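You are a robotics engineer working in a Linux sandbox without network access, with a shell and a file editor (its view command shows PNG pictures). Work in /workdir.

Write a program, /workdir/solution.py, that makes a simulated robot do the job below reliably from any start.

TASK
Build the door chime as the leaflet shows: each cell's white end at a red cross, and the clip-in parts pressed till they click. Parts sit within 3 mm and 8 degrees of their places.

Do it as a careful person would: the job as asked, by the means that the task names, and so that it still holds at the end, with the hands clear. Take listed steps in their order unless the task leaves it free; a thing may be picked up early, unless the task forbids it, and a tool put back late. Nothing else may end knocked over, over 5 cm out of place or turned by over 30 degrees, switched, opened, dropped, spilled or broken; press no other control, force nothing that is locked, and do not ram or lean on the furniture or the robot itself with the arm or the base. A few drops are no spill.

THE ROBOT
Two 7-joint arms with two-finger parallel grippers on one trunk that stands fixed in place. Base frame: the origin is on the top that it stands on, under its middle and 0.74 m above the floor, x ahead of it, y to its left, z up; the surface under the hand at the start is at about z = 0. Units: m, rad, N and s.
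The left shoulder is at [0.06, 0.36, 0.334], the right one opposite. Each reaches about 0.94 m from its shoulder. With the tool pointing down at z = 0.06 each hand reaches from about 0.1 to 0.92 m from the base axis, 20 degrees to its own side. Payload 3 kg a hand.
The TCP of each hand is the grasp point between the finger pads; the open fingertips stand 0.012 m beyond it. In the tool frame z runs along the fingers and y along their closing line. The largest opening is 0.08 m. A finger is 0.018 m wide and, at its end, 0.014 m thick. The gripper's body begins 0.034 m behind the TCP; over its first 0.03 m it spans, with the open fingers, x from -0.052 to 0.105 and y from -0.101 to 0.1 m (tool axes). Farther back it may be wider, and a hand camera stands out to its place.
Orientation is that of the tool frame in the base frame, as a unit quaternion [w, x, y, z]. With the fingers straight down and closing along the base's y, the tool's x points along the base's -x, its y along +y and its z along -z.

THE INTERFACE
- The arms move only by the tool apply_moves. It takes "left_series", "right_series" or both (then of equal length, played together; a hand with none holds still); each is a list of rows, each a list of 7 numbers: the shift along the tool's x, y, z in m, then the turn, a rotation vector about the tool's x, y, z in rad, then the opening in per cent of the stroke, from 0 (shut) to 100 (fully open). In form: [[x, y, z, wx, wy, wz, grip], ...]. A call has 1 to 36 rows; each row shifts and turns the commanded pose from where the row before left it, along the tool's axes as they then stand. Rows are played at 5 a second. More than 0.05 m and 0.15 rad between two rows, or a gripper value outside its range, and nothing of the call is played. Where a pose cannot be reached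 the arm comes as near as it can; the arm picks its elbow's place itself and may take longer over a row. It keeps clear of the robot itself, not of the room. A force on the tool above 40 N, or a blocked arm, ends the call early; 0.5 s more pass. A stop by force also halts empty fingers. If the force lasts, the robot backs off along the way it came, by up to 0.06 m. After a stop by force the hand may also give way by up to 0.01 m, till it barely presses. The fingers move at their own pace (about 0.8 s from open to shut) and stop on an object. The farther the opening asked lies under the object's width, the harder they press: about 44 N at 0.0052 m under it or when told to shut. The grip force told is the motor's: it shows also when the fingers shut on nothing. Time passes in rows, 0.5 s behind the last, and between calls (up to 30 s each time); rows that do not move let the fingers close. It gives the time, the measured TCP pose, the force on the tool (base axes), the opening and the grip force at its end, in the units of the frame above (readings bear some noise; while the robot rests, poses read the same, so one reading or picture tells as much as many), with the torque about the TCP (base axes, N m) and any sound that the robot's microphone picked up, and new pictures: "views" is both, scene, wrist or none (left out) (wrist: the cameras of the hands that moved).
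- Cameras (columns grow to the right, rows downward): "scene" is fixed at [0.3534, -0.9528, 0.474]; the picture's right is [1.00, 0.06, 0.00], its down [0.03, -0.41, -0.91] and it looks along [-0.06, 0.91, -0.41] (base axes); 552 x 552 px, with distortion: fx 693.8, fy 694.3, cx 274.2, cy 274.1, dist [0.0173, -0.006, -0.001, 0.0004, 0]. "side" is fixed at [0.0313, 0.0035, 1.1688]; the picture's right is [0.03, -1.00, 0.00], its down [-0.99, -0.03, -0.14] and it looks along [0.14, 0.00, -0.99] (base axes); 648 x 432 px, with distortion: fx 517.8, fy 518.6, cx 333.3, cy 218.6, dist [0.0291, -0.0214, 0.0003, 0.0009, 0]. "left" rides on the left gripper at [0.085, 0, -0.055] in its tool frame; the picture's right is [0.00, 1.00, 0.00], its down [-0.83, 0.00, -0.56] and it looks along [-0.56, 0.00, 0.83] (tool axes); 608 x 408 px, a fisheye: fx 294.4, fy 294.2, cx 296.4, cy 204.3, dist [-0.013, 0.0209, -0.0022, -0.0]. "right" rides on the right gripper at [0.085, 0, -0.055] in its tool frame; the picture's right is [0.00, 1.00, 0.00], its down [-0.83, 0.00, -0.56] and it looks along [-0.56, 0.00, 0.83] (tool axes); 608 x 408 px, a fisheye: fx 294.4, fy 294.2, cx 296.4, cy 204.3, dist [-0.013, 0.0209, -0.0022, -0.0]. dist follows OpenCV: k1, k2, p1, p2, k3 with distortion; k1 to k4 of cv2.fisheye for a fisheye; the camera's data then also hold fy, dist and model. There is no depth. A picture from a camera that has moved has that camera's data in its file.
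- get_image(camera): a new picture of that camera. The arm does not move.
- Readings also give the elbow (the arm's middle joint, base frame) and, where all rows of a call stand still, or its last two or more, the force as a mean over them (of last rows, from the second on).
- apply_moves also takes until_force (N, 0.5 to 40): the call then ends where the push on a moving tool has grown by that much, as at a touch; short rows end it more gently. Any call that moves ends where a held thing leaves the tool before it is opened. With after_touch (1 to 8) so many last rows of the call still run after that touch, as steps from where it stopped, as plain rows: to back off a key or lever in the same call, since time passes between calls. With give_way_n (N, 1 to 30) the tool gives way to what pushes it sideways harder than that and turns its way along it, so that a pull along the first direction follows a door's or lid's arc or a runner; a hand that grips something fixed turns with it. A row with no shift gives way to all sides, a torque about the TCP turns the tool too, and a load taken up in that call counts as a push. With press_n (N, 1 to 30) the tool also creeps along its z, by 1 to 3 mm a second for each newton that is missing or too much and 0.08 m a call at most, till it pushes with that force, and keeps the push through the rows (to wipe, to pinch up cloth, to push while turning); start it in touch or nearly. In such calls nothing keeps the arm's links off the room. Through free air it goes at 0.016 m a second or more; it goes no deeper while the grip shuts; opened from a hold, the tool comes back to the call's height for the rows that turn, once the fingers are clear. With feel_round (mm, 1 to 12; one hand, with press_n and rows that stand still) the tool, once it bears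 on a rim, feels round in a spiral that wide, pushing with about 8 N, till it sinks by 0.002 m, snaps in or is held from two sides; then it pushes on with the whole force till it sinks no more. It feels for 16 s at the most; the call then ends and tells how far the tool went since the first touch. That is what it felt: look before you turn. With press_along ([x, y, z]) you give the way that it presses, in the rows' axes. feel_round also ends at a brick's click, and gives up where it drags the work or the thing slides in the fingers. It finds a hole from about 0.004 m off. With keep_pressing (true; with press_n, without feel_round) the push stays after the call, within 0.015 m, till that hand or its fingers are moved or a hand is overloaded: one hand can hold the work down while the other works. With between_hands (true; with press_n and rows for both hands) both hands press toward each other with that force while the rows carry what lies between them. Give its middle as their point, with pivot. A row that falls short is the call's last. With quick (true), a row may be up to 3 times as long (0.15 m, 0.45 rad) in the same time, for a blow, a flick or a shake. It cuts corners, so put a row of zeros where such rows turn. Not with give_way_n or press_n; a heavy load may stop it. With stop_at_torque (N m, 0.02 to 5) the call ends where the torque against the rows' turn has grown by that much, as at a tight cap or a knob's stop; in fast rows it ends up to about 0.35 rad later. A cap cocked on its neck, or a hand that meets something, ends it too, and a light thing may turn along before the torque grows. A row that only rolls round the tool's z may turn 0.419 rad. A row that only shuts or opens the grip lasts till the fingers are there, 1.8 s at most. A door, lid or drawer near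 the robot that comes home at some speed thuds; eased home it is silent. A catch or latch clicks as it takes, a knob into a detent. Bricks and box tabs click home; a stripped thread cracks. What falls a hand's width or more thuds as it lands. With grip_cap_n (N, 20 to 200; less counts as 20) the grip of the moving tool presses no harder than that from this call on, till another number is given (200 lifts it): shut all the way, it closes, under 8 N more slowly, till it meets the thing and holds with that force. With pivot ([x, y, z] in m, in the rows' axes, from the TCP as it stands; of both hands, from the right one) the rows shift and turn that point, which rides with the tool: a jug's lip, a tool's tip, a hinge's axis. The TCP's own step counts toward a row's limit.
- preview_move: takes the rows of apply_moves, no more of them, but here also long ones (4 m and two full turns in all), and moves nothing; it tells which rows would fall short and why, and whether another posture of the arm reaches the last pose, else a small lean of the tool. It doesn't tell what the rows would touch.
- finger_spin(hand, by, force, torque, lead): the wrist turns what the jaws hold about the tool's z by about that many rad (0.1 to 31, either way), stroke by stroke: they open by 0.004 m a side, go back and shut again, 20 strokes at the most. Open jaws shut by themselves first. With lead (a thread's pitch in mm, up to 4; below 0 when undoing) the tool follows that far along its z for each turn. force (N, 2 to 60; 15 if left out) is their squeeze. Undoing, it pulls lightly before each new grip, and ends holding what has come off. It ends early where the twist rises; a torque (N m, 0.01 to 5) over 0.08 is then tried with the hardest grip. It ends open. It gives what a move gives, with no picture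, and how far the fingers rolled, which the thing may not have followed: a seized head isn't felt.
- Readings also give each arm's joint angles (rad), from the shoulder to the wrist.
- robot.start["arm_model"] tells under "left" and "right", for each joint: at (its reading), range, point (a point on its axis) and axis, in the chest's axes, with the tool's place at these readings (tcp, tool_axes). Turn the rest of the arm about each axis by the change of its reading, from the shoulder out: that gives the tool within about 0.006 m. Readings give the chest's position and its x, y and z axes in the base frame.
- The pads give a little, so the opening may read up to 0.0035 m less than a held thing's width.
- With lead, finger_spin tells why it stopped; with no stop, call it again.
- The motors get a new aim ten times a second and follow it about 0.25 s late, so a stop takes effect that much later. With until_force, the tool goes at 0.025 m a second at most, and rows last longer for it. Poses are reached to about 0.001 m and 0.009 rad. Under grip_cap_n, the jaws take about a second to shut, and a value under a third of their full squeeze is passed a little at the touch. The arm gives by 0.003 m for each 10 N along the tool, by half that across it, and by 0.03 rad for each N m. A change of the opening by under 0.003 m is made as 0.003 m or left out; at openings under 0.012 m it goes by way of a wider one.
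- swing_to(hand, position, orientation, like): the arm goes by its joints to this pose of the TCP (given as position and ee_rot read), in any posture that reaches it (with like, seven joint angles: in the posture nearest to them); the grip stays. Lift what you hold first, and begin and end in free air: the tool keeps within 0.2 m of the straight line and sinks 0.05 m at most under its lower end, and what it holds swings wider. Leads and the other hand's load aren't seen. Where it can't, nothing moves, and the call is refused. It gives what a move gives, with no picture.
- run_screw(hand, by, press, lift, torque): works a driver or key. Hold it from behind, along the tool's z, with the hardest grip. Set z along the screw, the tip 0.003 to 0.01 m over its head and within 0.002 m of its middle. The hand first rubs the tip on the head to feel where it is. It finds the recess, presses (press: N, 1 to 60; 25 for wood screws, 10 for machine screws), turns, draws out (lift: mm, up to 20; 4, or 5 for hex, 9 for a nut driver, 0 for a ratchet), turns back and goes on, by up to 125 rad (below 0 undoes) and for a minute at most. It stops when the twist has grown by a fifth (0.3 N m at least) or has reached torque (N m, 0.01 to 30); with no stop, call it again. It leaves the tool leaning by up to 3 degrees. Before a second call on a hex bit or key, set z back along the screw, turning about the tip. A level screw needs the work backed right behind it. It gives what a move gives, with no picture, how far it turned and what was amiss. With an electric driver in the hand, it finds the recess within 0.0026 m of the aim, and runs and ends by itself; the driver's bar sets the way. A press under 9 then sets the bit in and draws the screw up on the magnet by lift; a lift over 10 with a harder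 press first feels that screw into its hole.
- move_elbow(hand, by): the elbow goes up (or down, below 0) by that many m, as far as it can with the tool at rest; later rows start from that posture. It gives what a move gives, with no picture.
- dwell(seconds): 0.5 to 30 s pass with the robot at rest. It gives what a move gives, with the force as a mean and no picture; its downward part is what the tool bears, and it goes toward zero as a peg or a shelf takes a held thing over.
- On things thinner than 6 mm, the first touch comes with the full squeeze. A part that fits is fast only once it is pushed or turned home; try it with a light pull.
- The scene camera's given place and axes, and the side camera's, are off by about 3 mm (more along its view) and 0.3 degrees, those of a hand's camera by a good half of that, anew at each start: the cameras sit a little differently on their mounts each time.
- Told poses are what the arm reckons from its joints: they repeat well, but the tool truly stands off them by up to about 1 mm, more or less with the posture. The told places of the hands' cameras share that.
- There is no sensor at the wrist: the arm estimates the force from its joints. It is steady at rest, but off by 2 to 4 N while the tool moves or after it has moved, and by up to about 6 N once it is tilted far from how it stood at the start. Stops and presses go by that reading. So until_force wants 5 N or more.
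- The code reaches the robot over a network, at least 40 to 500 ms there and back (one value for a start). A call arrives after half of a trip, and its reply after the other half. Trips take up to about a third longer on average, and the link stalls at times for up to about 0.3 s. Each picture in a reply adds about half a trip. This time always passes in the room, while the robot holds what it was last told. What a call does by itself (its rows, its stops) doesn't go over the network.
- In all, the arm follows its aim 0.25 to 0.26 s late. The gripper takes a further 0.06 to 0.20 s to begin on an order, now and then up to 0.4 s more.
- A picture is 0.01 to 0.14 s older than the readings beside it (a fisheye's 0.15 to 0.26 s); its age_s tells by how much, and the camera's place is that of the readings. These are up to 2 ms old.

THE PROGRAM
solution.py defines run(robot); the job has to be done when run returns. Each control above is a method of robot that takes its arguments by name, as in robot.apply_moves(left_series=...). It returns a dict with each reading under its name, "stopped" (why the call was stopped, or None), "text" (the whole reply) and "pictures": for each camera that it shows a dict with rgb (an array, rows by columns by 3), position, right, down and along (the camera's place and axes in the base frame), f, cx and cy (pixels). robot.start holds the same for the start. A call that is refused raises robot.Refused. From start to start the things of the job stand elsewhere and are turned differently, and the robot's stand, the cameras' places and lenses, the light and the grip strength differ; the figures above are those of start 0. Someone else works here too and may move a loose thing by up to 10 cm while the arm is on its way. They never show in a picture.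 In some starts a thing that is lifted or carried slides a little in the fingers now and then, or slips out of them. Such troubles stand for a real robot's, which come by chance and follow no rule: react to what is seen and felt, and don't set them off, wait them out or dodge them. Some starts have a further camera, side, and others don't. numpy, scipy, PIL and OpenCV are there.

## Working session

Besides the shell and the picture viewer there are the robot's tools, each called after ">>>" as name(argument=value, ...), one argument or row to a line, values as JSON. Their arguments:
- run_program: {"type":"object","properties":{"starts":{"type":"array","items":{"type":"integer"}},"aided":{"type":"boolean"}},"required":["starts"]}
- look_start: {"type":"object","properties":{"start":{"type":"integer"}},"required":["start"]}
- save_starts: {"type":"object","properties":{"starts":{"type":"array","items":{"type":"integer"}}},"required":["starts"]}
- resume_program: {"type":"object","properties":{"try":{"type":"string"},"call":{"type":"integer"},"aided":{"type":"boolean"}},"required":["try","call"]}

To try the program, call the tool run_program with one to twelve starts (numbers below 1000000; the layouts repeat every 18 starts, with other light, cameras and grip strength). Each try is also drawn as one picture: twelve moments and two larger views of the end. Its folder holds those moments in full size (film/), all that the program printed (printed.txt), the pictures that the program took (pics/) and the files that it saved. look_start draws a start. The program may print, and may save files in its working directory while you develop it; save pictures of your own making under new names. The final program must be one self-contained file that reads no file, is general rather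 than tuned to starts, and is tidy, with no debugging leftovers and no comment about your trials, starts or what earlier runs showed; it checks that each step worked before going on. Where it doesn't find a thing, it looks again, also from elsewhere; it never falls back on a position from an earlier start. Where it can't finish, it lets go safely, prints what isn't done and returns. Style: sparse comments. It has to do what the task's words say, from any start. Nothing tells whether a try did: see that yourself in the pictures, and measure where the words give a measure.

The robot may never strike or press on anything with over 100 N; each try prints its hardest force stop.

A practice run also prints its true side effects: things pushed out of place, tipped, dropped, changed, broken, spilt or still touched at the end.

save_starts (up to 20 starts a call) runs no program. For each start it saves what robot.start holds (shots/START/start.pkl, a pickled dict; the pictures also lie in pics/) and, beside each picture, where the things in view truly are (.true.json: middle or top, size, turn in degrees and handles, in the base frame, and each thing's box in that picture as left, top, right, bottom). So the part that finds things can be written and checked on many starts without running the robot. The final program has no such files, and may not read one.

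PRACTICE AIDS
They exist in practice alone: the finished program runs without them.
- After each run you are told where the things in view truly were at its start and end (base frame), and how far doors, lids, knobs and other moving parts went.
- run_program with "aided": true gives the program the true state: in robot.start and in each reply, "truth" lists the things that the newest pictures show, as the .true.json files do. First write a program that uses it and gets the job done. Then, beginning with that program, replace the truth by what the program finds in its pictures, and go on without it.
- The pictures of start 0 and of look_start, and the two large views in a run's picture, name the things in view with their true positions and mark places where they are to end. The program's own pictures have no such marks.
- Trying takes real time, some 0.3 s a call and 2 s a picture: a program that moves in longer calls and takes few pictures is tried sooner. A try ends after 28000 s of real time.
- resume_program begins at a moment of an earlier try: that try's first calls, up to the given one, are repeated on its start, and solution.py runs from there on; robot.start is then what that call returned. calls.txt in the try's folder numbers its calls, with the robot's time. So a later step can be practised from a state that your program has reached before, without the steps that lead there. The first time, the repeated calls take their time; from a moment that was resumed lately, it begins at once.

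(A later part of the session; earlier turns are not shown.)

```bash
cd /workdir && for d in runs/027_start*; do echo "== $d wiggles $(grep -c wiggle $d/log.txt) pushes $(grep -c ' push ' $d/log.txt)"; grep -B3 -A2 "passed its limit" $d/log.txt | grep -v "\[v[0-9]" | sed -e 's/; the commanded[^[]*//' -e 's/(the readings.*stop)//' -e 's/stopped in row/r/' -e 's/the force on the tool //' | cut -c1-130; done | head -120
```

```text
== runs/027_start114 wiggles 8 pushes 43
 554.6 push 15 [0.2 0.4 1.2 mm | 0.0 0.1 -0.2 deg] False
 556.7    stop: r 7 (left hand): changed by as much as was asked[-3.5, 7.0, 17.1] z 32.3 w 19.9
 556.7 push 26 [-0.4 0.8 -0.4 mm | -0.1 0.0 0.2 deg] True
 557.4    stop: r 1 (left hand): passed its limit at 40 N [1.3, 1.2, 0.0] z 32.4 w 30.0
 557.4 PRINT the left arm stopped: r 1 (left hand): passed its limit at 40 N 
 561.4 plate [-0.8 1.9 0.2 mm | 0.0 0.0 -0.0 deg] 0.796
--
 594.6 push 15 [0.9 0.2 0.5 mm | 0.3 0.2 -0.1 deg] False
 596.5    stop: r 6 (left hand): changed by as much as was asked[0.8, 0.1, 4.3] z 53.7 w 0.0
 596.5 push 26 [-0.4 0.6 0.4 mm | -0.0 0.2 -0.1 deg] False
 598.7    stop: r 8 (left hand): passed its limit at 42 N [0.1, -0.6, 0.5] z 53.8 w 0.0
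 598.7 push 37 [-0.0 -0.7 0.5 mm | 0.2 0.0 -0.1 deg] False
 600.2    stop: r 4 (left hand): passed its limit at 41 N [0.3, 1.1, 2.2] z 53.5 w 0.0
 600.2 push 40 [0.2 -0.9 0.2 mm | 0.2 0.0 -0.1 deg] False
--
 933.0 push 15 [0.5 -0.3 1.4 mm | 0.3 0.1 -0.2 deg] False
 935.3    stop: r 8 (left hand): changed by as much as was asked[0.7, -0.9, 2.5] z 43.8 w 0.0
 935.3 push 26 [-0.0 -0.2 1.5 mm | 0.2 -0.3 0.4 deg] False
 938.1    stop: r 11 (left hand): passed its limit at 41 N [1.2, -0.7, 1.7] z 42.8 w 0.0
 938.1 push 37 [-0.9 0.3 0.5 mm | -0.1 -0.1 0.1 deg] True
== runs/027_start115 wiggles 2 pushes 13
== runs/027_start116 wiggles 9 pushes 33
== runs/027_start117 wiggles 2 pushes 28
 763.2 push 15 [0.1 -0.4 1.5 mm | 0.2 0.2 -0.3 deg] False
 765.9    stop: r 9 (left hand): changed by as much as was asked[-0.2, 0.1, 1.5] z 34.7 w 19.9
 765.9 push 26 [-0.1 -0.1 1.3 mm | 0.0 -0.1 0.1 deg] False
 768.8    stop: r 11 (left hand): passed its limit at 40 N [-0.5, 1.3, 1.8] z 33.4 w 19.9
 768.8 push 37 [-0.3 0.3 0.0 mm | 0.0 -0.1 0.1 deg] True
== runs/027_start118 wiggles 5 pushes 27
 606.5 plate [0.3 0.1 0.5 mm | -0.0 -0.0 -0.2 deg] 0.693
 611.0    stop: r 13 (right hand): changed by as much as was asked[-0.4, 0.4, 1.9] z 54.3 w 0.0
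 611.0 push 15 [-0.2 -0.4 1.0 mm | 0.2 -0.1 -0.1 deg] False
 612.8    stop: r 6 (right hand): passed its limit at 40 N [0.0, 0.6, -0.3] z 53.9 w 0.0
 612.8 push 26 [-0.5 -0.4 0.6 mm | -0.2 0.1 -0.1 deg] True
== runs/027_start119 wiggles 6 pushes 37
 369.5 push 26 [-0.5 -0.6 0.7 mm | -0.1 0.1 0.1 deg] False
 372.2    stop: r 10 (right hand): changed by as much as was asked[1.2, 0.3, 0.0] z 42.4 w 0.0
 372.2 push 37 [-0.3 -0.3 1.1 mm | -0.1 0.0 0.1 deg] False
 374.2    stop: r 5 (right hand): passed its limit at 51 N [0.9, -0.4, 1.6] z 41.6 w 0.0
 374.2 push 40 [0.1 -0.1 0.3 mm | -0.0 -0.1 0.1 deg] False
== runs/027_start120 wiggles 4 pushes 31
 541.1 hold [0.9 0.1 -0.0 mm | 0.0 0.0 0.2 deg] 0.759
 541.1 plate [-0.7 -0.1 0.6 mm | -0.0 0.0 0.2 deg] 0.678
 546.2 push 15 [-0.3 -0.5 0.9 mm | -0.2 -0.0 -0.1 deg] False
 548.6    stop: r 8 (left hand): passed its limit at 40 N [0.1, 0.8, 3.8] z 33.6 w 20.0
 548.6 push 26 [-0.2 -0.5 0.1 mm | -0.0 -0.0 -0.1 deg] True
--
 827.6 push 15 [0.2 -0.1 1.2 mm | 0.2 0.2 -0.2 deg] False
 829.9    stop: r 8 (left hand): changed by as much as was asked[0.3, 0.2, 4.6] z 29.3 w 15.6
 829.9 push 26 [-0.1 -0.0 1.1 mm | 0.1 0.0 -0.2 deg] False
 832.9    stop: r 11 (left hand): passed its limit at 40 N [0.7, 1.8, 5.0] z 27.9 w 15.6
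 832.9 push 37 [-0.1 0.1 -0.3 mm | -0.0 -0.2 0.2 deg] True
== runs/027_start121 wiggles 1 pushes 33
 589.6 push 26 [-0.3 0.0 0.0 mm | 0.3 -0.1 -0.4 deg] False
 592.2    stop: r 9 (right hand): changed by as much as was asked[-0.1, 0.6, 1.0] z 41.4 w 0.0
 592.2 push 37 [-0.2 0.0 0.1 mm | -0.2 -0.1 0.1 deg] False
 593.8    stop: r 5 (right hand): passed its limit at 48 N [0.5, 1.2, 1.6] z 41.7 w 0.0
 593.8 push 40 [0.1 0.4 0.4 mm | -0.2 -0.1 0.1 deg] False
== runs/027_start122 wiggles 7 pushes 37
 303.7 push 37 [-0.2 0.0 -0.3 mm | 0.2 0.0 0.2 deg] False
 306.4 plate [-0.1 -0.4 -0.4 mm | 0.0 0.0 0.0 deg] 0.793
 310.9    stop: r 15 (right hand): passed its limit at 40 N [0.2, 3.4, 0.9] z 41.4 w 0.0
 310.9 push 15 [-0.5 -0.3 0.1 mm | 0.1 0.1 0.0 deg] False
 313.2    stop: r 8 (right hand): changed by as much as was asked[-0.1, 2.1, -0.4] z 41.4 w 0.0
 313.2 push 26 [-0.4 -0.2 0.1 mm | 0.1 0.1 0.0 deg] False
 315.8    stop: r 10 (right hand): changed by as much as was asked[0.1, 1.5, 1.3] z 41.9 w 0.0
 315.8 push 37 [0.3 0.0 0.6 mm | 0.1 0.1 0.0 deg] False
 317.5    stop: r 5 (right hand): passed its limit at 46 N [0.7, 4.0, 1.4] z 41.5 w 0.0
 317.5 push 40 [0.6 0.5 0.2 mm | 0.1 0.1 0.0 deg] False
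== runs/027_start123 wiggles 3 pushes 30
 673.0 push 15 [-0.1 -0.1 1.4 mm | -0.0 0.1 0.1 deg] False
 675.2    stop: r 7 (left hand): changed by as much as was asked[0.8, 0.8, 5.0] z 29.2 w 15.6
 675.2 push 26 [0.2 -0.2 1.2 mm | -0.0 -0.0 0.1 deg] False
 678.0    stop: r 11 (left hand): passed its limit at 42 N [-0.3, 2.0, 4.5] z 28.0 w 15.6
 678.0 push 37 [-0.2 -0.2 0.0 mm | -0.2 -0.0 -0.4 deg] True
== runs/027_start124 wiggles 5 pushes 30
 833.9 push 15 [0.0 -0.5 1.4 mm | 0.3 -0.2 0.1 deg] False
 836.3    stop: r 8 (left hand): changed by as much as was asked[0.8, -2.5, 1.3] z 29.1 w 15.5
 836.3 push 26 [0.3 0.2 1.3 mm | -0.1 -0.0 -0.3 deg] False
 839.1    stop: r 11 (left hand): passed its limit at 41 N [0.8, -0.1, 0.6] z 28.1 w 15.5
 839.1 push 37 [0.5 0.4 0.3 mm | -0.1 -0.0 0.1 deg] True
== runs/027_start125 wiggles 2 pushes 26
```

```bash
cd /workdir && cat > wg.py <<'EOF'
import re,glob,sys,collections
out=collections.defaultdict(list)
for d in sorted(sum([glob.glob(f'runs/{r}_start*') for r in sys.argv[1:]],[])):
    cur=None
    for l in open(d+'/log.txt'):
        m=re.search(r' move (.*?) (left|right) .* (True|False) (True|False)$',l)
        if m:
            cur=[] if m[3]=='True' else None
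            if cur is not None: out[m[1]].append((d[-3:],cur))
        m=re.search(r' (push \d+|wiggle) \[\S+ \S+ (\S+) mm.*\] (True|False)',l)
        if m and cur is not None: cur.append(('W' if m[1]=='wiggle' else '')+m[2]+('C' if m[3]=='True' else ''))
        if ' plate ' in l and cur: cur.append('|')
        if 'PRINT' in l and cur is not None: cur.append('!'); cur=None
for k,L in out.items():
    print(k,len(L),'with wiggle',sum(any(x[0]=='W' for x in c) for _,c in L))
    for s,c in L:
        if sum(x[0]=='W' for x in c)>1 or ('|' in c[:-1] and 'tone' not in k and k!='cell') or (k=='cell' and len(c)>6): print('   ',s,' '.join(c))
EOF
python wg.py 027
```

```text
coil 27 with wiggle 0
terminal block 12 with wiggle 4
    119 0.3 -0.2 -0.4 | 0.3 0.7 1.1 0.3
    121 1.5 0.1 -0.1 | 0.1 0.0 0.1 0.4
    122 -0.2 -0.2 -0.3 | 0.1 0.1 0.6 0.2
cell 25 with wiggle 17
    114 8.1 W8.0 5.7 W6.0 6.0 | 15.4 W12.0 5.9 W5.9 5.8 | 5.7 W2.3 0.1
    116 8.2 W8.1 5.2 W5.2 5.4 | 5.1 W2.0 -0.5
strap 12 with wiggle 1
long resonator 11 with wiggle 2
    118 2.5 W0.9 2.6 W1.1 2.9 | 1.0 0.6C
short resonator 13 with wiggle 7
bar mount 49 with wiggle 16
    114 0.9 1.2 1.3 | 1.4 1.5 0.5C
long tone bar 12 with wiggle 0
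short tone bar 11 with wiggle 0
```

```bash
cd /workdir && ls && wc -l src/*.py && cat build.sh && cat exp/log.py && grep -n "note(" src/*.py
```

```text
__pycache__
ba.py
bb.py
bc.py
bs.py
build.sh
bundle.py
cal.py
cs.py
dev.py
dr.py
e1.py
ed.py
exp
fake.py
fake0.py
fb.py
fb2.py
fb3.py
fb4.py
fk.sh
gt.py
ho.py
kin0.py
l2.sh
lb.sh
lg.sh
lib0.py
m_parts.py
m_plate.py
m_plate2.py
m_plate3.py
mc.py
mc2.py
mc3.py
mksub.py
mktruth.py
nw.py
pb.py
pd.py
picks.py
pics
plan_test.py
plate_fit.pkl
plate_fit3.pkl
pt.py
rp.py
runs
sb.py
shots
show.py
show2.py
solution.py
src
src_bak1
src_bak10
src_bak11
src_bak12
src_bak13
src_bak2
src_bak3
src_bak4
src_bak5
src_bak6
src_bak7
src_bak8
src_bak9
start0
sv.py
sv2.py
t1.py
t2.py
t3.py
t4.py
t5.py
t6.py
t7.py
t8.py
t9.py
truth.py
v
vis.py
wg.py
x.py
   133 src/a_geom.py
   126 src/b_models.py
   243 src/c_view.py
   118 src/c_wfind.py
   228 src/c_xchart.py
    86 src/d_arm.py
   119 src/e_room.py
   294 src/f_move.py
   111 src/g_grips.py
   232 src/h_bench.py
   118 src/i_plan.py
   579 src/j_work.py
  2387 total
#!/bin/bash
# build.sh [extra files]: joins the sources (and an experiment) into solution.py
cat src/*.py "$@" > solution.py; python -m py_compile solution.py && wc -l solution.py


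import pickle, time, os
np.set_printoptions(precision=2, suppress=True, linewidth=200)
_log = open('log.txt', 'w', buffering=1); _clock = [0.0]; _count = [0]; _t0 = time.time(); B = [None]
def _show(a):
    if isinstance(a, np.ndarray) and a.shape == (6,): return '[%s mm | %s deg]' % (' '.join('%.1f' % v for v in a[:3] * 1e3), ' '.join('%.1f' % v for v in a[3:] / DEG))
    if isinstance(a, np.ndarray) and a.shape == (3,): return '(%s)' % ' '.join('%.0f' % v for v in a) if np.abs(a).sum() == 1 else '(%s mm)' % ' '.join('%.1f' % v for v in a * 1e3)
    if isinstance(a, (float, np.floating)): return '%.3g' % a
    if isinstance(a, tuple): return '<' + ' '.join(map(_show, a)) + '>'
    return str(a)
def note(*a):
    print('%6.1f' % _clock[0], *map(_show, a), file=_log)
_print = print
def print(*a, **k):
    _print(*a, **k)
    if 'file' not in k: note('PRINT', *a)
_snap = Arm.view
def _view(self, reply):
    view = _snap(self, reply); b = B[0]
    if not os.environ.get('NOSAVE'):
      with open('v%03d.pkl' % _count[0], 'wb') as f:
        pickle.dump(dict(image=view.image.clip(0, 255).astype(np.uint8), focal=view.focal, centre=view.centre, dist=view.dist, tool=view.tool, tcp=self.pose, angles=self.angles, mount=view.mount, width=self.width, side=self.side,
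                         held=self.held and (self.held.kind.name, self.held.in_hand), plate=b.plate, loose=[(p.kind.name, p.pose) for p in b.loose], seated=[(k.name, s) for k, s in b.seated], leaflet=b.leaflet), f)
    note('  [v%03d] %s real %.0f cpu %.0f' % (_count[0], self.side, time.time() - _t0, time.process_time())); _count[0] += 1
    return view
Arm.view = _view
_take = Arm.take
def _taken(self, reply):
    _clock[0] = reply['clock']
    if reply.get('stopped') or reply.get('heard'):
        note('   stop:', reply.get('stopped'), '| heard:', reply.get('heard'), '| F', np.array(reply[self.side + '_ft_force']).round(1).tolist(), 'z %.1f w %.1f' % (reply[self.side + '_position'][2] * 1e3, reply[self.side + '_width'] * 1e3))
    return _take(self, reply)
Arm.take = _taken
_init = Bench.__init__
def _made(self, robot):
    B[0] = self; _init(self, robot)
Bench.__init__ = _made
def _logged(cls, name):
    inner = getattr(cls, name)
    def outer(self, *a, **k):
        t = time.process_time()
        try:
            result = inner(self, *a, **k)
        except Trouble as trouble:
            note('    !', name, 'raised', trouble); raise
        if time.process_time() - t > 3 and cls is Planner or name in ('swing',): note('    .', name, getattr(self, 'side', ''), 'cpu', time.process_time() - t, result is not False)
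        return result
    setattr(cls, name, outer)
for _c, _n in ((Arm, 'swing_clear'), (Arm, 'travel'), (Planner, 'toward'), (Scout, 'look'), (Scout, 'search'), (Builder, 'set_down')): _logged(_c, _n)
_sc = Arm.swing_clear
def _swing_clear(self, room, goals):
    state = dict(side=self.side, angles=self.angles, pose=self.pose, room=room, goals=goals, boxes=self.boxes())
    try:
        return _sc(self, room, goals)
    except Trouble:
        state['room'] = dict(detail=vars(room.detail), bulk=vars(room.bulk), other=room.other); state['boxes'] = [vars(b) for b in state['boxes']]
        pickle.dump(state, open('noway%04d.pkl' % _clock[0], 'wb')); note('    noway goals', len(goals), self.angles.round(2).tolist(), self.pose[:3, 3]); raise
Arm.swing_clear = _swing_clear
src/c_xchart.py:219:    note('   measured', score, pose is not None and (apply(pose, kind.centre), pose[2, 0] / DEG, pose[2, 2]))
src/f_move.py:217:                note('   refused', self.side, self.angles.round(2).tolist(), posture.round(2).tolist(), refusal)
src/f_move.py:248:                note('   preview', self.preview([*poses, goal]))
src/h_bench.py:173:        note('spot', score, middle[:3, 3], np.arctan2(middle[1, 0], middle[0, 0]) / DEG)
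src/j_work.py:122:            note('plate', step_between(self.plate, pose), quality)
src/j_work.py:163:        note('locate', step_between(part.pose, pose), quality)
src/j_work.py:178:                note('bar', best[0], best[1][:3, 3], heading(best[1]) / DEG)
src/j_work.py:182:                    note('bar pose', part.centre, np.arctan2(*part.pose[1::-1, 0]) / DEG, part.pose[2, 0] / DEG, part.pose[2, 2])
src/j_work.py:199:            note('inspect', part.kind.name, sighting and (sighting.kind.name, up_axis(sighting.pose), sighting.quality, sighting.match, sighting.lead, sighting.sigma is ASKEW))
src/j_work.py:236:        note('at part', step_between(goal, arm.pose))
src/j_work.py:241:        note('width', arm.width - grip.width)
src/j_work.py:262:        note('hold', step_between(last, part.shown), quality)
src/j_work.py:282:        note('put', step_between(goal, arm.pose))
src/j_work.py:299:        note('taker', step_between(tool, taker.pose))
src/j_work.py:303:        note('taker', taker.width, giver.width)
src/j_work.py:320:            note('push', force, step_between(home, arm.pose), arm.clicked)
src/j_work.py:334:                note('wiggle', step_between(home, arm.pose), arm.clicked)
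src/j_work.py:349:                note('bar down', step_between(home, arm.pose))
src/j_work.py:392:        note('nudge', side, step_between(tool, start), step_between(tool, arm.pose))
src/j_work.py:521:        note('move', kind.name, move.arm.side, part.centre, up_axis(part.pose), '->', move.pose[:3, 3], up_axis(move.pose), move.seat is not None, move.then is not None)
```

```bash
cd /workdir && cat src/h_bench.py src/i_plan.py
```

```text
# ---------------------------------------------------------------- what is where

class Part:
    """A loose part. checked: seen from close by; sigma: how its pose may vary; jammed: it stands too high in its seat.

    in_hand: its pose in the holding tool's frame; shown: that pose as the hand's camera last had it."""

    def __init__(self, kind, pose, sigma=ON_TABLE):
        self.kind, self.pose, self.sigma = kind, pose, sigma
        self.checked, self.jammed, self.setbacks = False, False, 0
        self.in_hand = self.shown = None

    @property
    def centre(self):
        return apply(self.pose, self.kind.centre)

    @property
    def on_edge(self):
        """Whether it is a bar that stands upright, as in its rack."""
        return self.kind in BARS and self.pose[2, 2] > 0.9

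    @property
    def fallen(self):
        return self.kind in BARS and not self.on_edge

    def headroom(self, tool):
        """How far a tool has to rise from that pose for its fingers to be clear of the part."""
        return max(RISE, apply(self.pose, self.kind.shape.corners)[:, 2].max() + 0.03 - tool[2, 3])

    def distance(self, place):
        return bulk_box(self.kind.shape, self.pose).distances(place[None]).min()

    def overlaps(self, other):
        """Whether the two would fill the same space, so that one of them is a false sighting."""
        boxes, others = (Boxes.around(part.kind.shape.bounds, part.pose) for part in (self, other))
        return other is not self and other.kind not in BARS and boxes.gaps(others).min() < -5 * MM


def count_near(places, others, reach):
    """How many of the others lie within that reach of each place."""
    return np.sum([np.linalg.norm((places - other)[..., :2], axis=-1) < reach for other in others], 0)


def bulk_box(shape, pose, margin=0.0):
    return Boxes.around([(shape.corners.min(0), shape.corners.max(0))], pose, margin)


def leaflet_boxes(pose):
    """The leaflet's sloping front, its back, and the wall behind the table; before it is found, wherever these may be."""
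    if pose is None:
        return Boxes.around([((0.42, -2, 0), (1.5, 2, 0.27)), ((0.69, -2, 0), (1.5, 2, 2))])
    slope = pose @ frame(axes=rot(np.arctan2(265, 145) * EX))
    return (Boxes.around([((-0.21, 0, -0.05), (0.21, 0.302, 0))], slope)
            + Boxes.around([((-0.21, 0.06, 0), (0.21, 0.195, 0.1)), ((-0.21, 0.1, 0), (0.21, 0.195, 0.17))], pose)
            + Boxes.around([((0.11, -2, 0), (0.5, 2, 2))], frame(apply(pose, (0, 0.0965, 0)))))


def holder_boxes(part):
    """The tray under a cell, or the rack under a bar."""
    if part.kind is CELL:
        return Boxes.around([((-0.045, -0.02, -TRAY_FLOOR), (0.045, 0.02, 0.006))], part.pose)
    blocks = [((x - 0.009, -0.027, -RACK_FLOOR), (x + 0.009, 0.027, 0.009)) for x in (0.05, -0.05)]
    return Boxes.around(blocks + [((-0.05, -0.027, -RACK_FLOOR), (0.05, 0.027, 0))], part.pose)


class Bench:
    """All that is known about the things on the table."""

    def __init__(self, robot):
        self.arms = [Arm(robot, side) for side in ("left", "right")]
        self.plate = self.leaflet = self.free = self.last_aim = None
        self.last_seen, self.refuted, self.put_downs = {}, [], []
        self.loose, self.seated, self.holders = [], [], []
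        self.clutter = [Boxes.around([((0.1, -2, 0), (1.5, 2, 0.06))])]

    def built(self):
        return [] if self.plate is None else [(PLATE, self.plate)] + [(kind.shape, self.plate @ seat) for kind, seat in self.seated]

    def scene(self, without=None):
        """The (shape, pose) of each known thing."""
        things = self.built() + [(part.kind.shape, part.pose) for part in self.loose if part is not without]
        things += [(arm.held.kind.shape, arm.pose @ arm.held.in_hand) for arm in self.arms if arm.held and arm.held is not without]
        return things + ([] if self.leaflet is None else [(LEAFLET, self.leaflet)])

    def room(self, arm, without=None, planning=False):
        detail = bulk = sum(self.holders + self.clutter, Boxes.around([]))
        other = self.other(arm)
        things = [(shape, pose, 0.0) for shape, pose in self.built()]
        things += [(other.held.kind.shape, other.pose @ other.held.in_hand, 3 * MM)] if other.held else []
        things += [(part.kind.shape, part.pose, (1 if part.checked else 3) * MM) for part in self.loose if part is not without]
        for shape, pose, margin in things:
            detail, bulk = detail + Boxes.around(shape.bounds, pose, margin), bulk + bulk_box(shape, pose, margin)
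        return Room(arm.chain, detail, bulk, leaflet_boxes(self.leaflet), other.chain.links(other.parking if planning else other.angles), planning)

    def other(self, arm):
        return self.arms[1 - self.arms.index(arm)]

    def arms_for(self, place):
        """The arms, the one that works more easily at that place first."""
        return sorted(self.arms, key=lambda arm: arm.strain(place) + 0.08 * arm.parked())

    def spots(self, room, near):
        """Free places, well inside the table's edges, at which to put a part down: the handiest first, then two that suit both arms."""
        clearance = room.bulk.distances(self.free + 0.02 * EZ).min(1)
        usable = (clearance > 0.06) & (count_near(self.free, self.put_downs, 0.05) < 3)
        least, most = np.sort([arm.strain(self.free) for arm in self.arms], 0)
        cramped = np.maximum(0.2 - TRUNK.distances(self.free + 0.02 * EZ).min(1), 0) - np.minimum(clearance, 0.13)
        outlying = np.maximum(np.linalg.norm(self.free - self.plate[:3, 3], axis=1) - 0.38, 0)
        spots = []
        for count, costs in ((6, least + 0.4 * np.linalg.norm(self.free - near, axis=1)), (8, most)):
            for index in np.argsort(costs + 3 * cramped + 2 * outlying):
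                if usable[index] and len(spots) < count and all(np.linalg.norm(self.free[index] - spot) > 0.12 for spot in spots):
                    spots.append(self.free[index])
        return spots

    def missing(self):
        """The kinds of which fewer parts are known than the chime has."""
        known = [part.kind for part in self.loose + [arm.held for arm in self.arms if arm.held]] + [kind for kind, _ in self.seated]
        return [kind for kind, count in KIT.items() if known.count(kind) < count]

    def clearances(self, places, parts=()):
        """How far places on the table are from the robot, the leaflet, the plate and those parts; 0 if out of reach."""
        boxes = TRUNK + leaflet_boxes(self.leaflet) + bulk_box(PLATE, self.plate)
        boxes = sum([bulk_box(part.kind.shape, part.pose) for part in parts], boxes)
        near = (np.linalg.norm(places - self.plate[:3, 3], axis=-1) < 0.8) & (places[..., 0] > 0.03)
        clearances = np.zeros(near.shape)
        for box in range(len(boxes.centres)):
            distances = boxes[[box]].distances(places[near] * [1, 1, 0] + 0.01 * EZ)[:, 0]
            clearances[near] = np.minimum(clearances[near], distances) if box else distances
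        return clearances

    def chart_table(self, views):
        """Finds the parts, what holds them, the other things that stand about, and the free places."""
        self.clutter = []
        self.notice_bars(views)
        self.notice(views)
        if self.missing():
            self.notice(views, loosely=True)
        self.holders = [holder_boxes(part) for part in self.loose if part.kind is CELL or part.on_edge]
        chart = table_chart()
        wood, shown = bare(views, chart.points, [(LEAFLET, self.leaflet)])
        clearances = self.clearances(chart.points, self.loose)
        self.clutter = find_clutter(chart, shown & ~wood & (clearances > 0.015))
        under_parts = (clearances < 0.03) & (self.clearances(chart.points) > 0.03)
        free = chart.morph(chart.morph(wood | under_parts, cv2.MORPH_CLOSE, 0.024), cv2.MORPH_ERODE, 0.1)
        free &= (np.linalg.norm(chart.points - self.plate[:3, 3], axis=-1) < 0.62) & (chart.points[..., 0] > 0.1)
        self.free = chart.points[::10, ::10][free[::10, ::10]]

    def misleads(self, places):
        """Whether a closer look has twice found nothing there."""
        return count_near(places, self.refuted, 0.035) > 1

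    def notice_bars(self, views):
        """Adds the bars that the views show standing side by side in their rack."""
        middle, reach = self.plate[:3, 3], 0.65
        for kind in (LONG_BAR, SHORT_BAR):
            chart = table_chart(RACK_FLOOR + 2 * kind.body[2])
            allowed = (self.clearances(chart.points, self.loose) > 0.02) & (np.linalg.norm(chart.points - middle, axis=-1) < reach)
            score, top = find_top(views, kind, chart, np.arange(0, 180, 1.5), [(LEAFLET, self.leaflet)], allowed)
            if score > 0.35:
                self.loose.append(Part(kind, top @ under_top(kind)))
                middle, reach = top[:3, 3], 0.2

    def worth_a_look(self, places):
        """Where on the table a fallen bar may lie."""
        x, y, _ = np.moveaxis(places - self.plate[:3, 3], -1, 0)
        return (np.abs(y) < 0.66) & (x < 0.45) & (places[..., 0] > 0) & ~self.misleads(places)

    def notice_fallen_bar(self, view, kind, near):
        score, middle = spot_bar(view, kind, near, self.scene(), self.worth_a_look)
        note('spot', score, middle[:3, 3], np.arctan2(middle[1, 0], middle[0, 0]) / DEG)
        if score > 0.55:
            self.loose.append(Part(kind, flattened(kind, middle @ frame(-kind.centre)), ASKEW))

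    def gone(self, view, part):
        points = apply(part.pose, part.kind.centre + part.kind.body * (np.indices((5, 5, 5)).reshape(3, -1).T - 2) / 3)
        sights, pixels = points - view.pose[:3, 3], view.project(points)
        depth, behind, _ = view.render(unit(sights), self.scene(part))
        seen = view.covers(pixels) & (behind != UNKNOWN) & (depth > np.linalg.norm(sights, axis=1))
        columns, rows = np.round(pixels[seen]).astype(int).T
        own = np.isin(view.paints(LENIENT)[rows, columns], [*part.kind.shape.paint, *part.kind.hues])
        return seen.mean() > 0.7 and np.linalg.norm(sights[0]) < 0.45 and own.mean() < 0.04

    def on_plate(self, place):
        return bulk_box(PLATE, self.plate).distances(place[None] * [1, 1, 0] + MM * EZ).min() == 0

    def supports(self, kind, place):
        """The heights at which a part may lie there, each with how level it then lies."""
        foot = place[None] * [1, 1, 0]
        if self.on_plate(place):
            return [(floor, ASKEW) for floor in (2 * MM, PLATE_TOP + 3 * MM, PLATE_TOP + 15 * MM, PLATE_TOP + 30 * MM)]
        in_tray = kind is CELL and (not self.holders or any(holder.distances(foot).min() == 0 for holder in self.holders))
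        return [(TRAY_FLOOR * in_tray, ON_TABLE), (4 * MM, ASKEW)]

    def recognise(self, views, paint, place, without=None):
        """The sighting of a part of that paint which explains the views best, or None."""
        sightings = []
        for kind in [kind for kind in KIT if kind.paint == paint]:
            for floor, sigma in self.supports(kind, place):
                if not any(sighting.kind is kind and sighting.quality > 0.7 for sighting in sightings):
                    sighting = identify(views, kind, place, self.scene(without), floor, sigma, without and without.pose)
                    sightings += [sighting] if sighting and sighting.good() else []
        return max(sightings, key=lambda sighting: sighting.worth, default=None)

    def notice(self, views, anything=False, loosely=False):
        """Forgets the parts that the views show to be gone, and adds those that they show anew: the missing ones, or any.

        loosely: it goes by all the paints that a part may seem to have, as it does for one that is lost."""
        def wanted():
            return [kind for kind in KIT if kind not in BARS and (anything or kind in self.missing())]
        self.loose = [part for part in self.loose if part.kind in BARS or not any(self.gone(view, part) for view in views)]
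        hints, tried = [], []
        for view in views if wanted() else []:
            expected = view.expected(self.scene())
            for kind in wanted():
                ways = [([kind.paint], STRICT), (np.unique(kind.shape.paint), STRICT), (kind.hues, LENIENT)]
                for way in ways if loosely or kind in self.last_seen else ways[:1]:
                    hints += [(distance, place, kind.paint, view) for distance, place in blobs(view, kind, expected, *way)]
        for distance, place, paint, view in sorted(hints, key=lambda hint: (hint[2] == GREY, hint[0])):
            afar = bool(distance > 0.25)
            taken = [TRUNK] + afar * self.clutter + [bulk_box(part.kind.shape, part.pose, 7 * MM) for part in self.loose
                                                     if paint in (part.kind.paint, GREY) or (afar and part.on_edge)]
            if (paint not in [kind.paint for kind in wanted()] or np.linalg.norm(place - self.plate[:3, 3]) > 0.7 or self.misleads(place)
                    or any(boxes.distances(place[None]).min() < 5 * MM for boxes in taken)
                    or any(seen is view and np.linalg.norm(place - other) < 0.01 for other, seen in tried)):
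                continue
            tried.append((place, view))
            sighting = self.recognise([view], paint, place)
            if sighting and (paint in [kind.paint for kind in self.missing()] or (sighting.sigma is ON_TABLE and sighting.quality > 0.7)):
                self.loose.append(Part(sighting.kind, sighting.pose, sighting.sigma))


# ---------------------------------------------------------------- planning a part's way to its place

RISE = 0.05
YAWS = np.arange(0, 360, 30) * DEG


class Move:
    """One pick and one put: the arm, its grip, and the part's pose afterwards (seat: that pose on the plate).

    then: the move of the other arm, if that takes the part over instead."""

    def __init__(self, arm, grip, pose, seat=None, then=None):
        self.arm, self.grip, self.pose, self.seat, self.then = arm, grip, pose, seat, then


class Planner:
    """Finds moves for a part. shunned: (arm, tool pose) pairs that are not to be used; easy: in easy postures only."""

    def __init__(self, bench, part, shunned=(), easy=False):
        self.bench, self.part, self.kind, self.shunned, self.easy = bench, part, part.kind, shunned, easy
        self.rooms = {arm: bench.room(arm, part, planning=True) for arm in bench.arms}
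        self.reached, self.planned, self.last_moves = {}, {}, []
        self.spots = bench.spots(self.rooms[bench.arms[0]], part.centre)

    def reaches(self, arm, tool, opening, margin=1.5 * MM, easy=True):
        room, hand = self.rooms[arm], hand_boxes(opening)
        key = (arm.side, tool.round(4).tobytes(), opening)
        if hand.carried(tool[None]).gaps(room.detail).min() < margin:
            return False
        if any(arm is other and np.dot(gap(tool, pose), (1, 0.05)) < 0.01 for other, pose in self.shunned):
            return False
        if key not in self.reached:
            self.reached[key] = (len(self.reached) < (400 if self.easy else 1500) and len(entries(room, tool, RISE, hand, easy=easy and self.easy)) > 0
                                 and (way_out(tool)[2] == 1 or self.bench.allows(arm, tool)))
        return self.reached[key]

    def grasps(self, arm, pose, grip):
        """Whether the arm gets at the part in that pose, with nothing else between the fingers."""
        tool = pose @ grip.pose
        fingers = hand_boxes(grip.span + MM) + hand_boxes(grip.least)[4::4]
        return fingers.carried(tool[None]).gaps(self.rooms[arm].detail).min() > 0 and self.reaches(arm, tool, grip.opening)

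    def seatings(self, place):
        """The ways to hold the part in its seat; where the hand has no room for that, it goes in a little tipped."""
        plate = self.bench.plate
        for tips in ((0,), (6, -6, 9, -9)):
            moves = [Move(arm, grip, plate @ seat, seat) for tip in tips for grip in seat_grips(self.kind)
                     for arm in self.bench.arms_for(plate[:3, 3])
                     for seat in [place @ twin @ frame(axes=rot(tip * DEG * EX)) for twin in self.kind.twins]
                     if self.reaches(arm, shifted(plate @ seat @ grip.pose, self.kind.let_go * EZ), grip.width + 4 * MM, 0.5 * MM, False)]
            if moves:
                break
        return moves

    def first_move(self, pose, spare):
        """spare: how many moves may come before the seating."""
        key = (pose.round(4).tobytes(), spare)
        if key not in self.planned:
            upright = pose[2, 2] > (0.9 if self.kind in BARS else 0.95)
            last = (move for move in self.last_moves if upright and self.grasps(move.arm, pose, move.grip))
            ups = sorted((up for up in AXES if turns_needed(self.kind, tuple(up)) < spare),
                         key=lambda up: (turns_needed(self.kind, tuple(up)), self.kind.body @ np.abs(up)))
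            staged = (move for up in ups for move in self.stagings(pose, up) if self.first_move(move.pose, spare - 1))
            self.planned[key] = next(itertools.chain(last, staged), None)
        return self.planned[key]

    def stagings(self, pose, new_up):
        """Moves to a free spot on the table that leave the part with that axis up."""
        picks = ((arm, grip) for grip in table_grips(self.kind, up_axis(pose), new_up) for arm in self.bench.arms_for(pose[:3, 3])
                 if self.grasps(arm, pose, grip))
        for arm, grip in itertools.islice(picks, 3):
            for target in self.puts(arm, pose @ grip.pose, grip.shut, grip.opening, new_up):
                yield Move(arm, grip, target)

    def puts(self, arm, tool, hold, opening, up):
        """Poses on the table at which the arm can put the part down; hold: the tool's pose in the part's frame."""
        for spot in sorted(self.spots, key=lambda spot: arm.strain(spot) > 0.25):
            for target in sorted([self.kind.resting(up, yaw, spot) for yaw in YAWS], key=lambda target: gap(tool, target @ hold)[1]):
                clear = bulk_box(self.kind.shape, target).gaps(self.rooms[arm].detail).min() > 8 * MM
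                if clear and self.reaches(arm, target @ hold, opening, 8 * MM):
                    yield target

    def passings(self, pose):
        """Moves in which one arm lifts a flat bar near an end, for the other arm to take it by its faces and seat it."""
        grips = list(edge_grips(self.kind, pose, (0.062, 0.073, self.kind.body[0] - 0.009))) if abs(pose[2, 2]) < 0.25 else []
        return (Move(giver, grip, move.pose, then=move) for move in self.last_moves for giver in [self.bench.other(move.arm)]
                for grip in grips if self.grasps(giver, pose, grip))

    def layings(self):
        """Moves that take a bar from above, however it leans, and lay it down where it can be passed from hand to hand."""
        kind, pose = self.kind, self.part.pose
        flat, dip = flattened(kind, pose), kind.body[2] * abs(pose[2, 2]) + 5 * MM
        asides = sorted(np.arange(0.005 - kind.body[0], kind.body[0], 0.01), key=abs)
        for grip in edge_grips(kind, flat, asides, (dip, 3.5 * MM)):
            grip.least = 0.5 * MM if abs(pose[2, 2]) > 0.25 else grip.least
            for arm in self.bench.arms_for(flat[:3, 3]):
                if self.grasps(arm, flat, grip):
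                    depth = -apply(grip.pose, FINGERTIP * EZ)[1]
                    for target in self.puts(arm, flat @ grip.pose, shifted(grip.pose, depth * EY), grip.opening, EY):
                        if any(self.passings(target)):
                            self.part.pose = flat
                            yield Move(arm, grip, shifted(target, depth * EZ))

    def toward(self, place):
        """The first of the fewest moves that stand the part up and bring it to that place on the plate, or None."""
        self.last_moves = self.seatings(place)
        least = turns_needed(self.kind, tuple(up_axis(self.part.pose)))
        spares = range(least, min(least + 3, 5)) if self.last_moves and not self.part.fallen else ()
        moves = filter(None, (self.first_move(self.part.pose, spare) for spare in spares))
        if self.kind in BARS and self.last_moves and not (self.part.on_edge and self.part.sigma is ON_TABLE):
            moves = itertools.chain(moves, self.passings(self.part.pose), self.layings())
        return next(moves, None)

    def aside(self):
        """A move that only takes the part out of the way, or None."""
        return next(self.stagings(self.part.pose, up_axis(self.part.pose)), None)
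```

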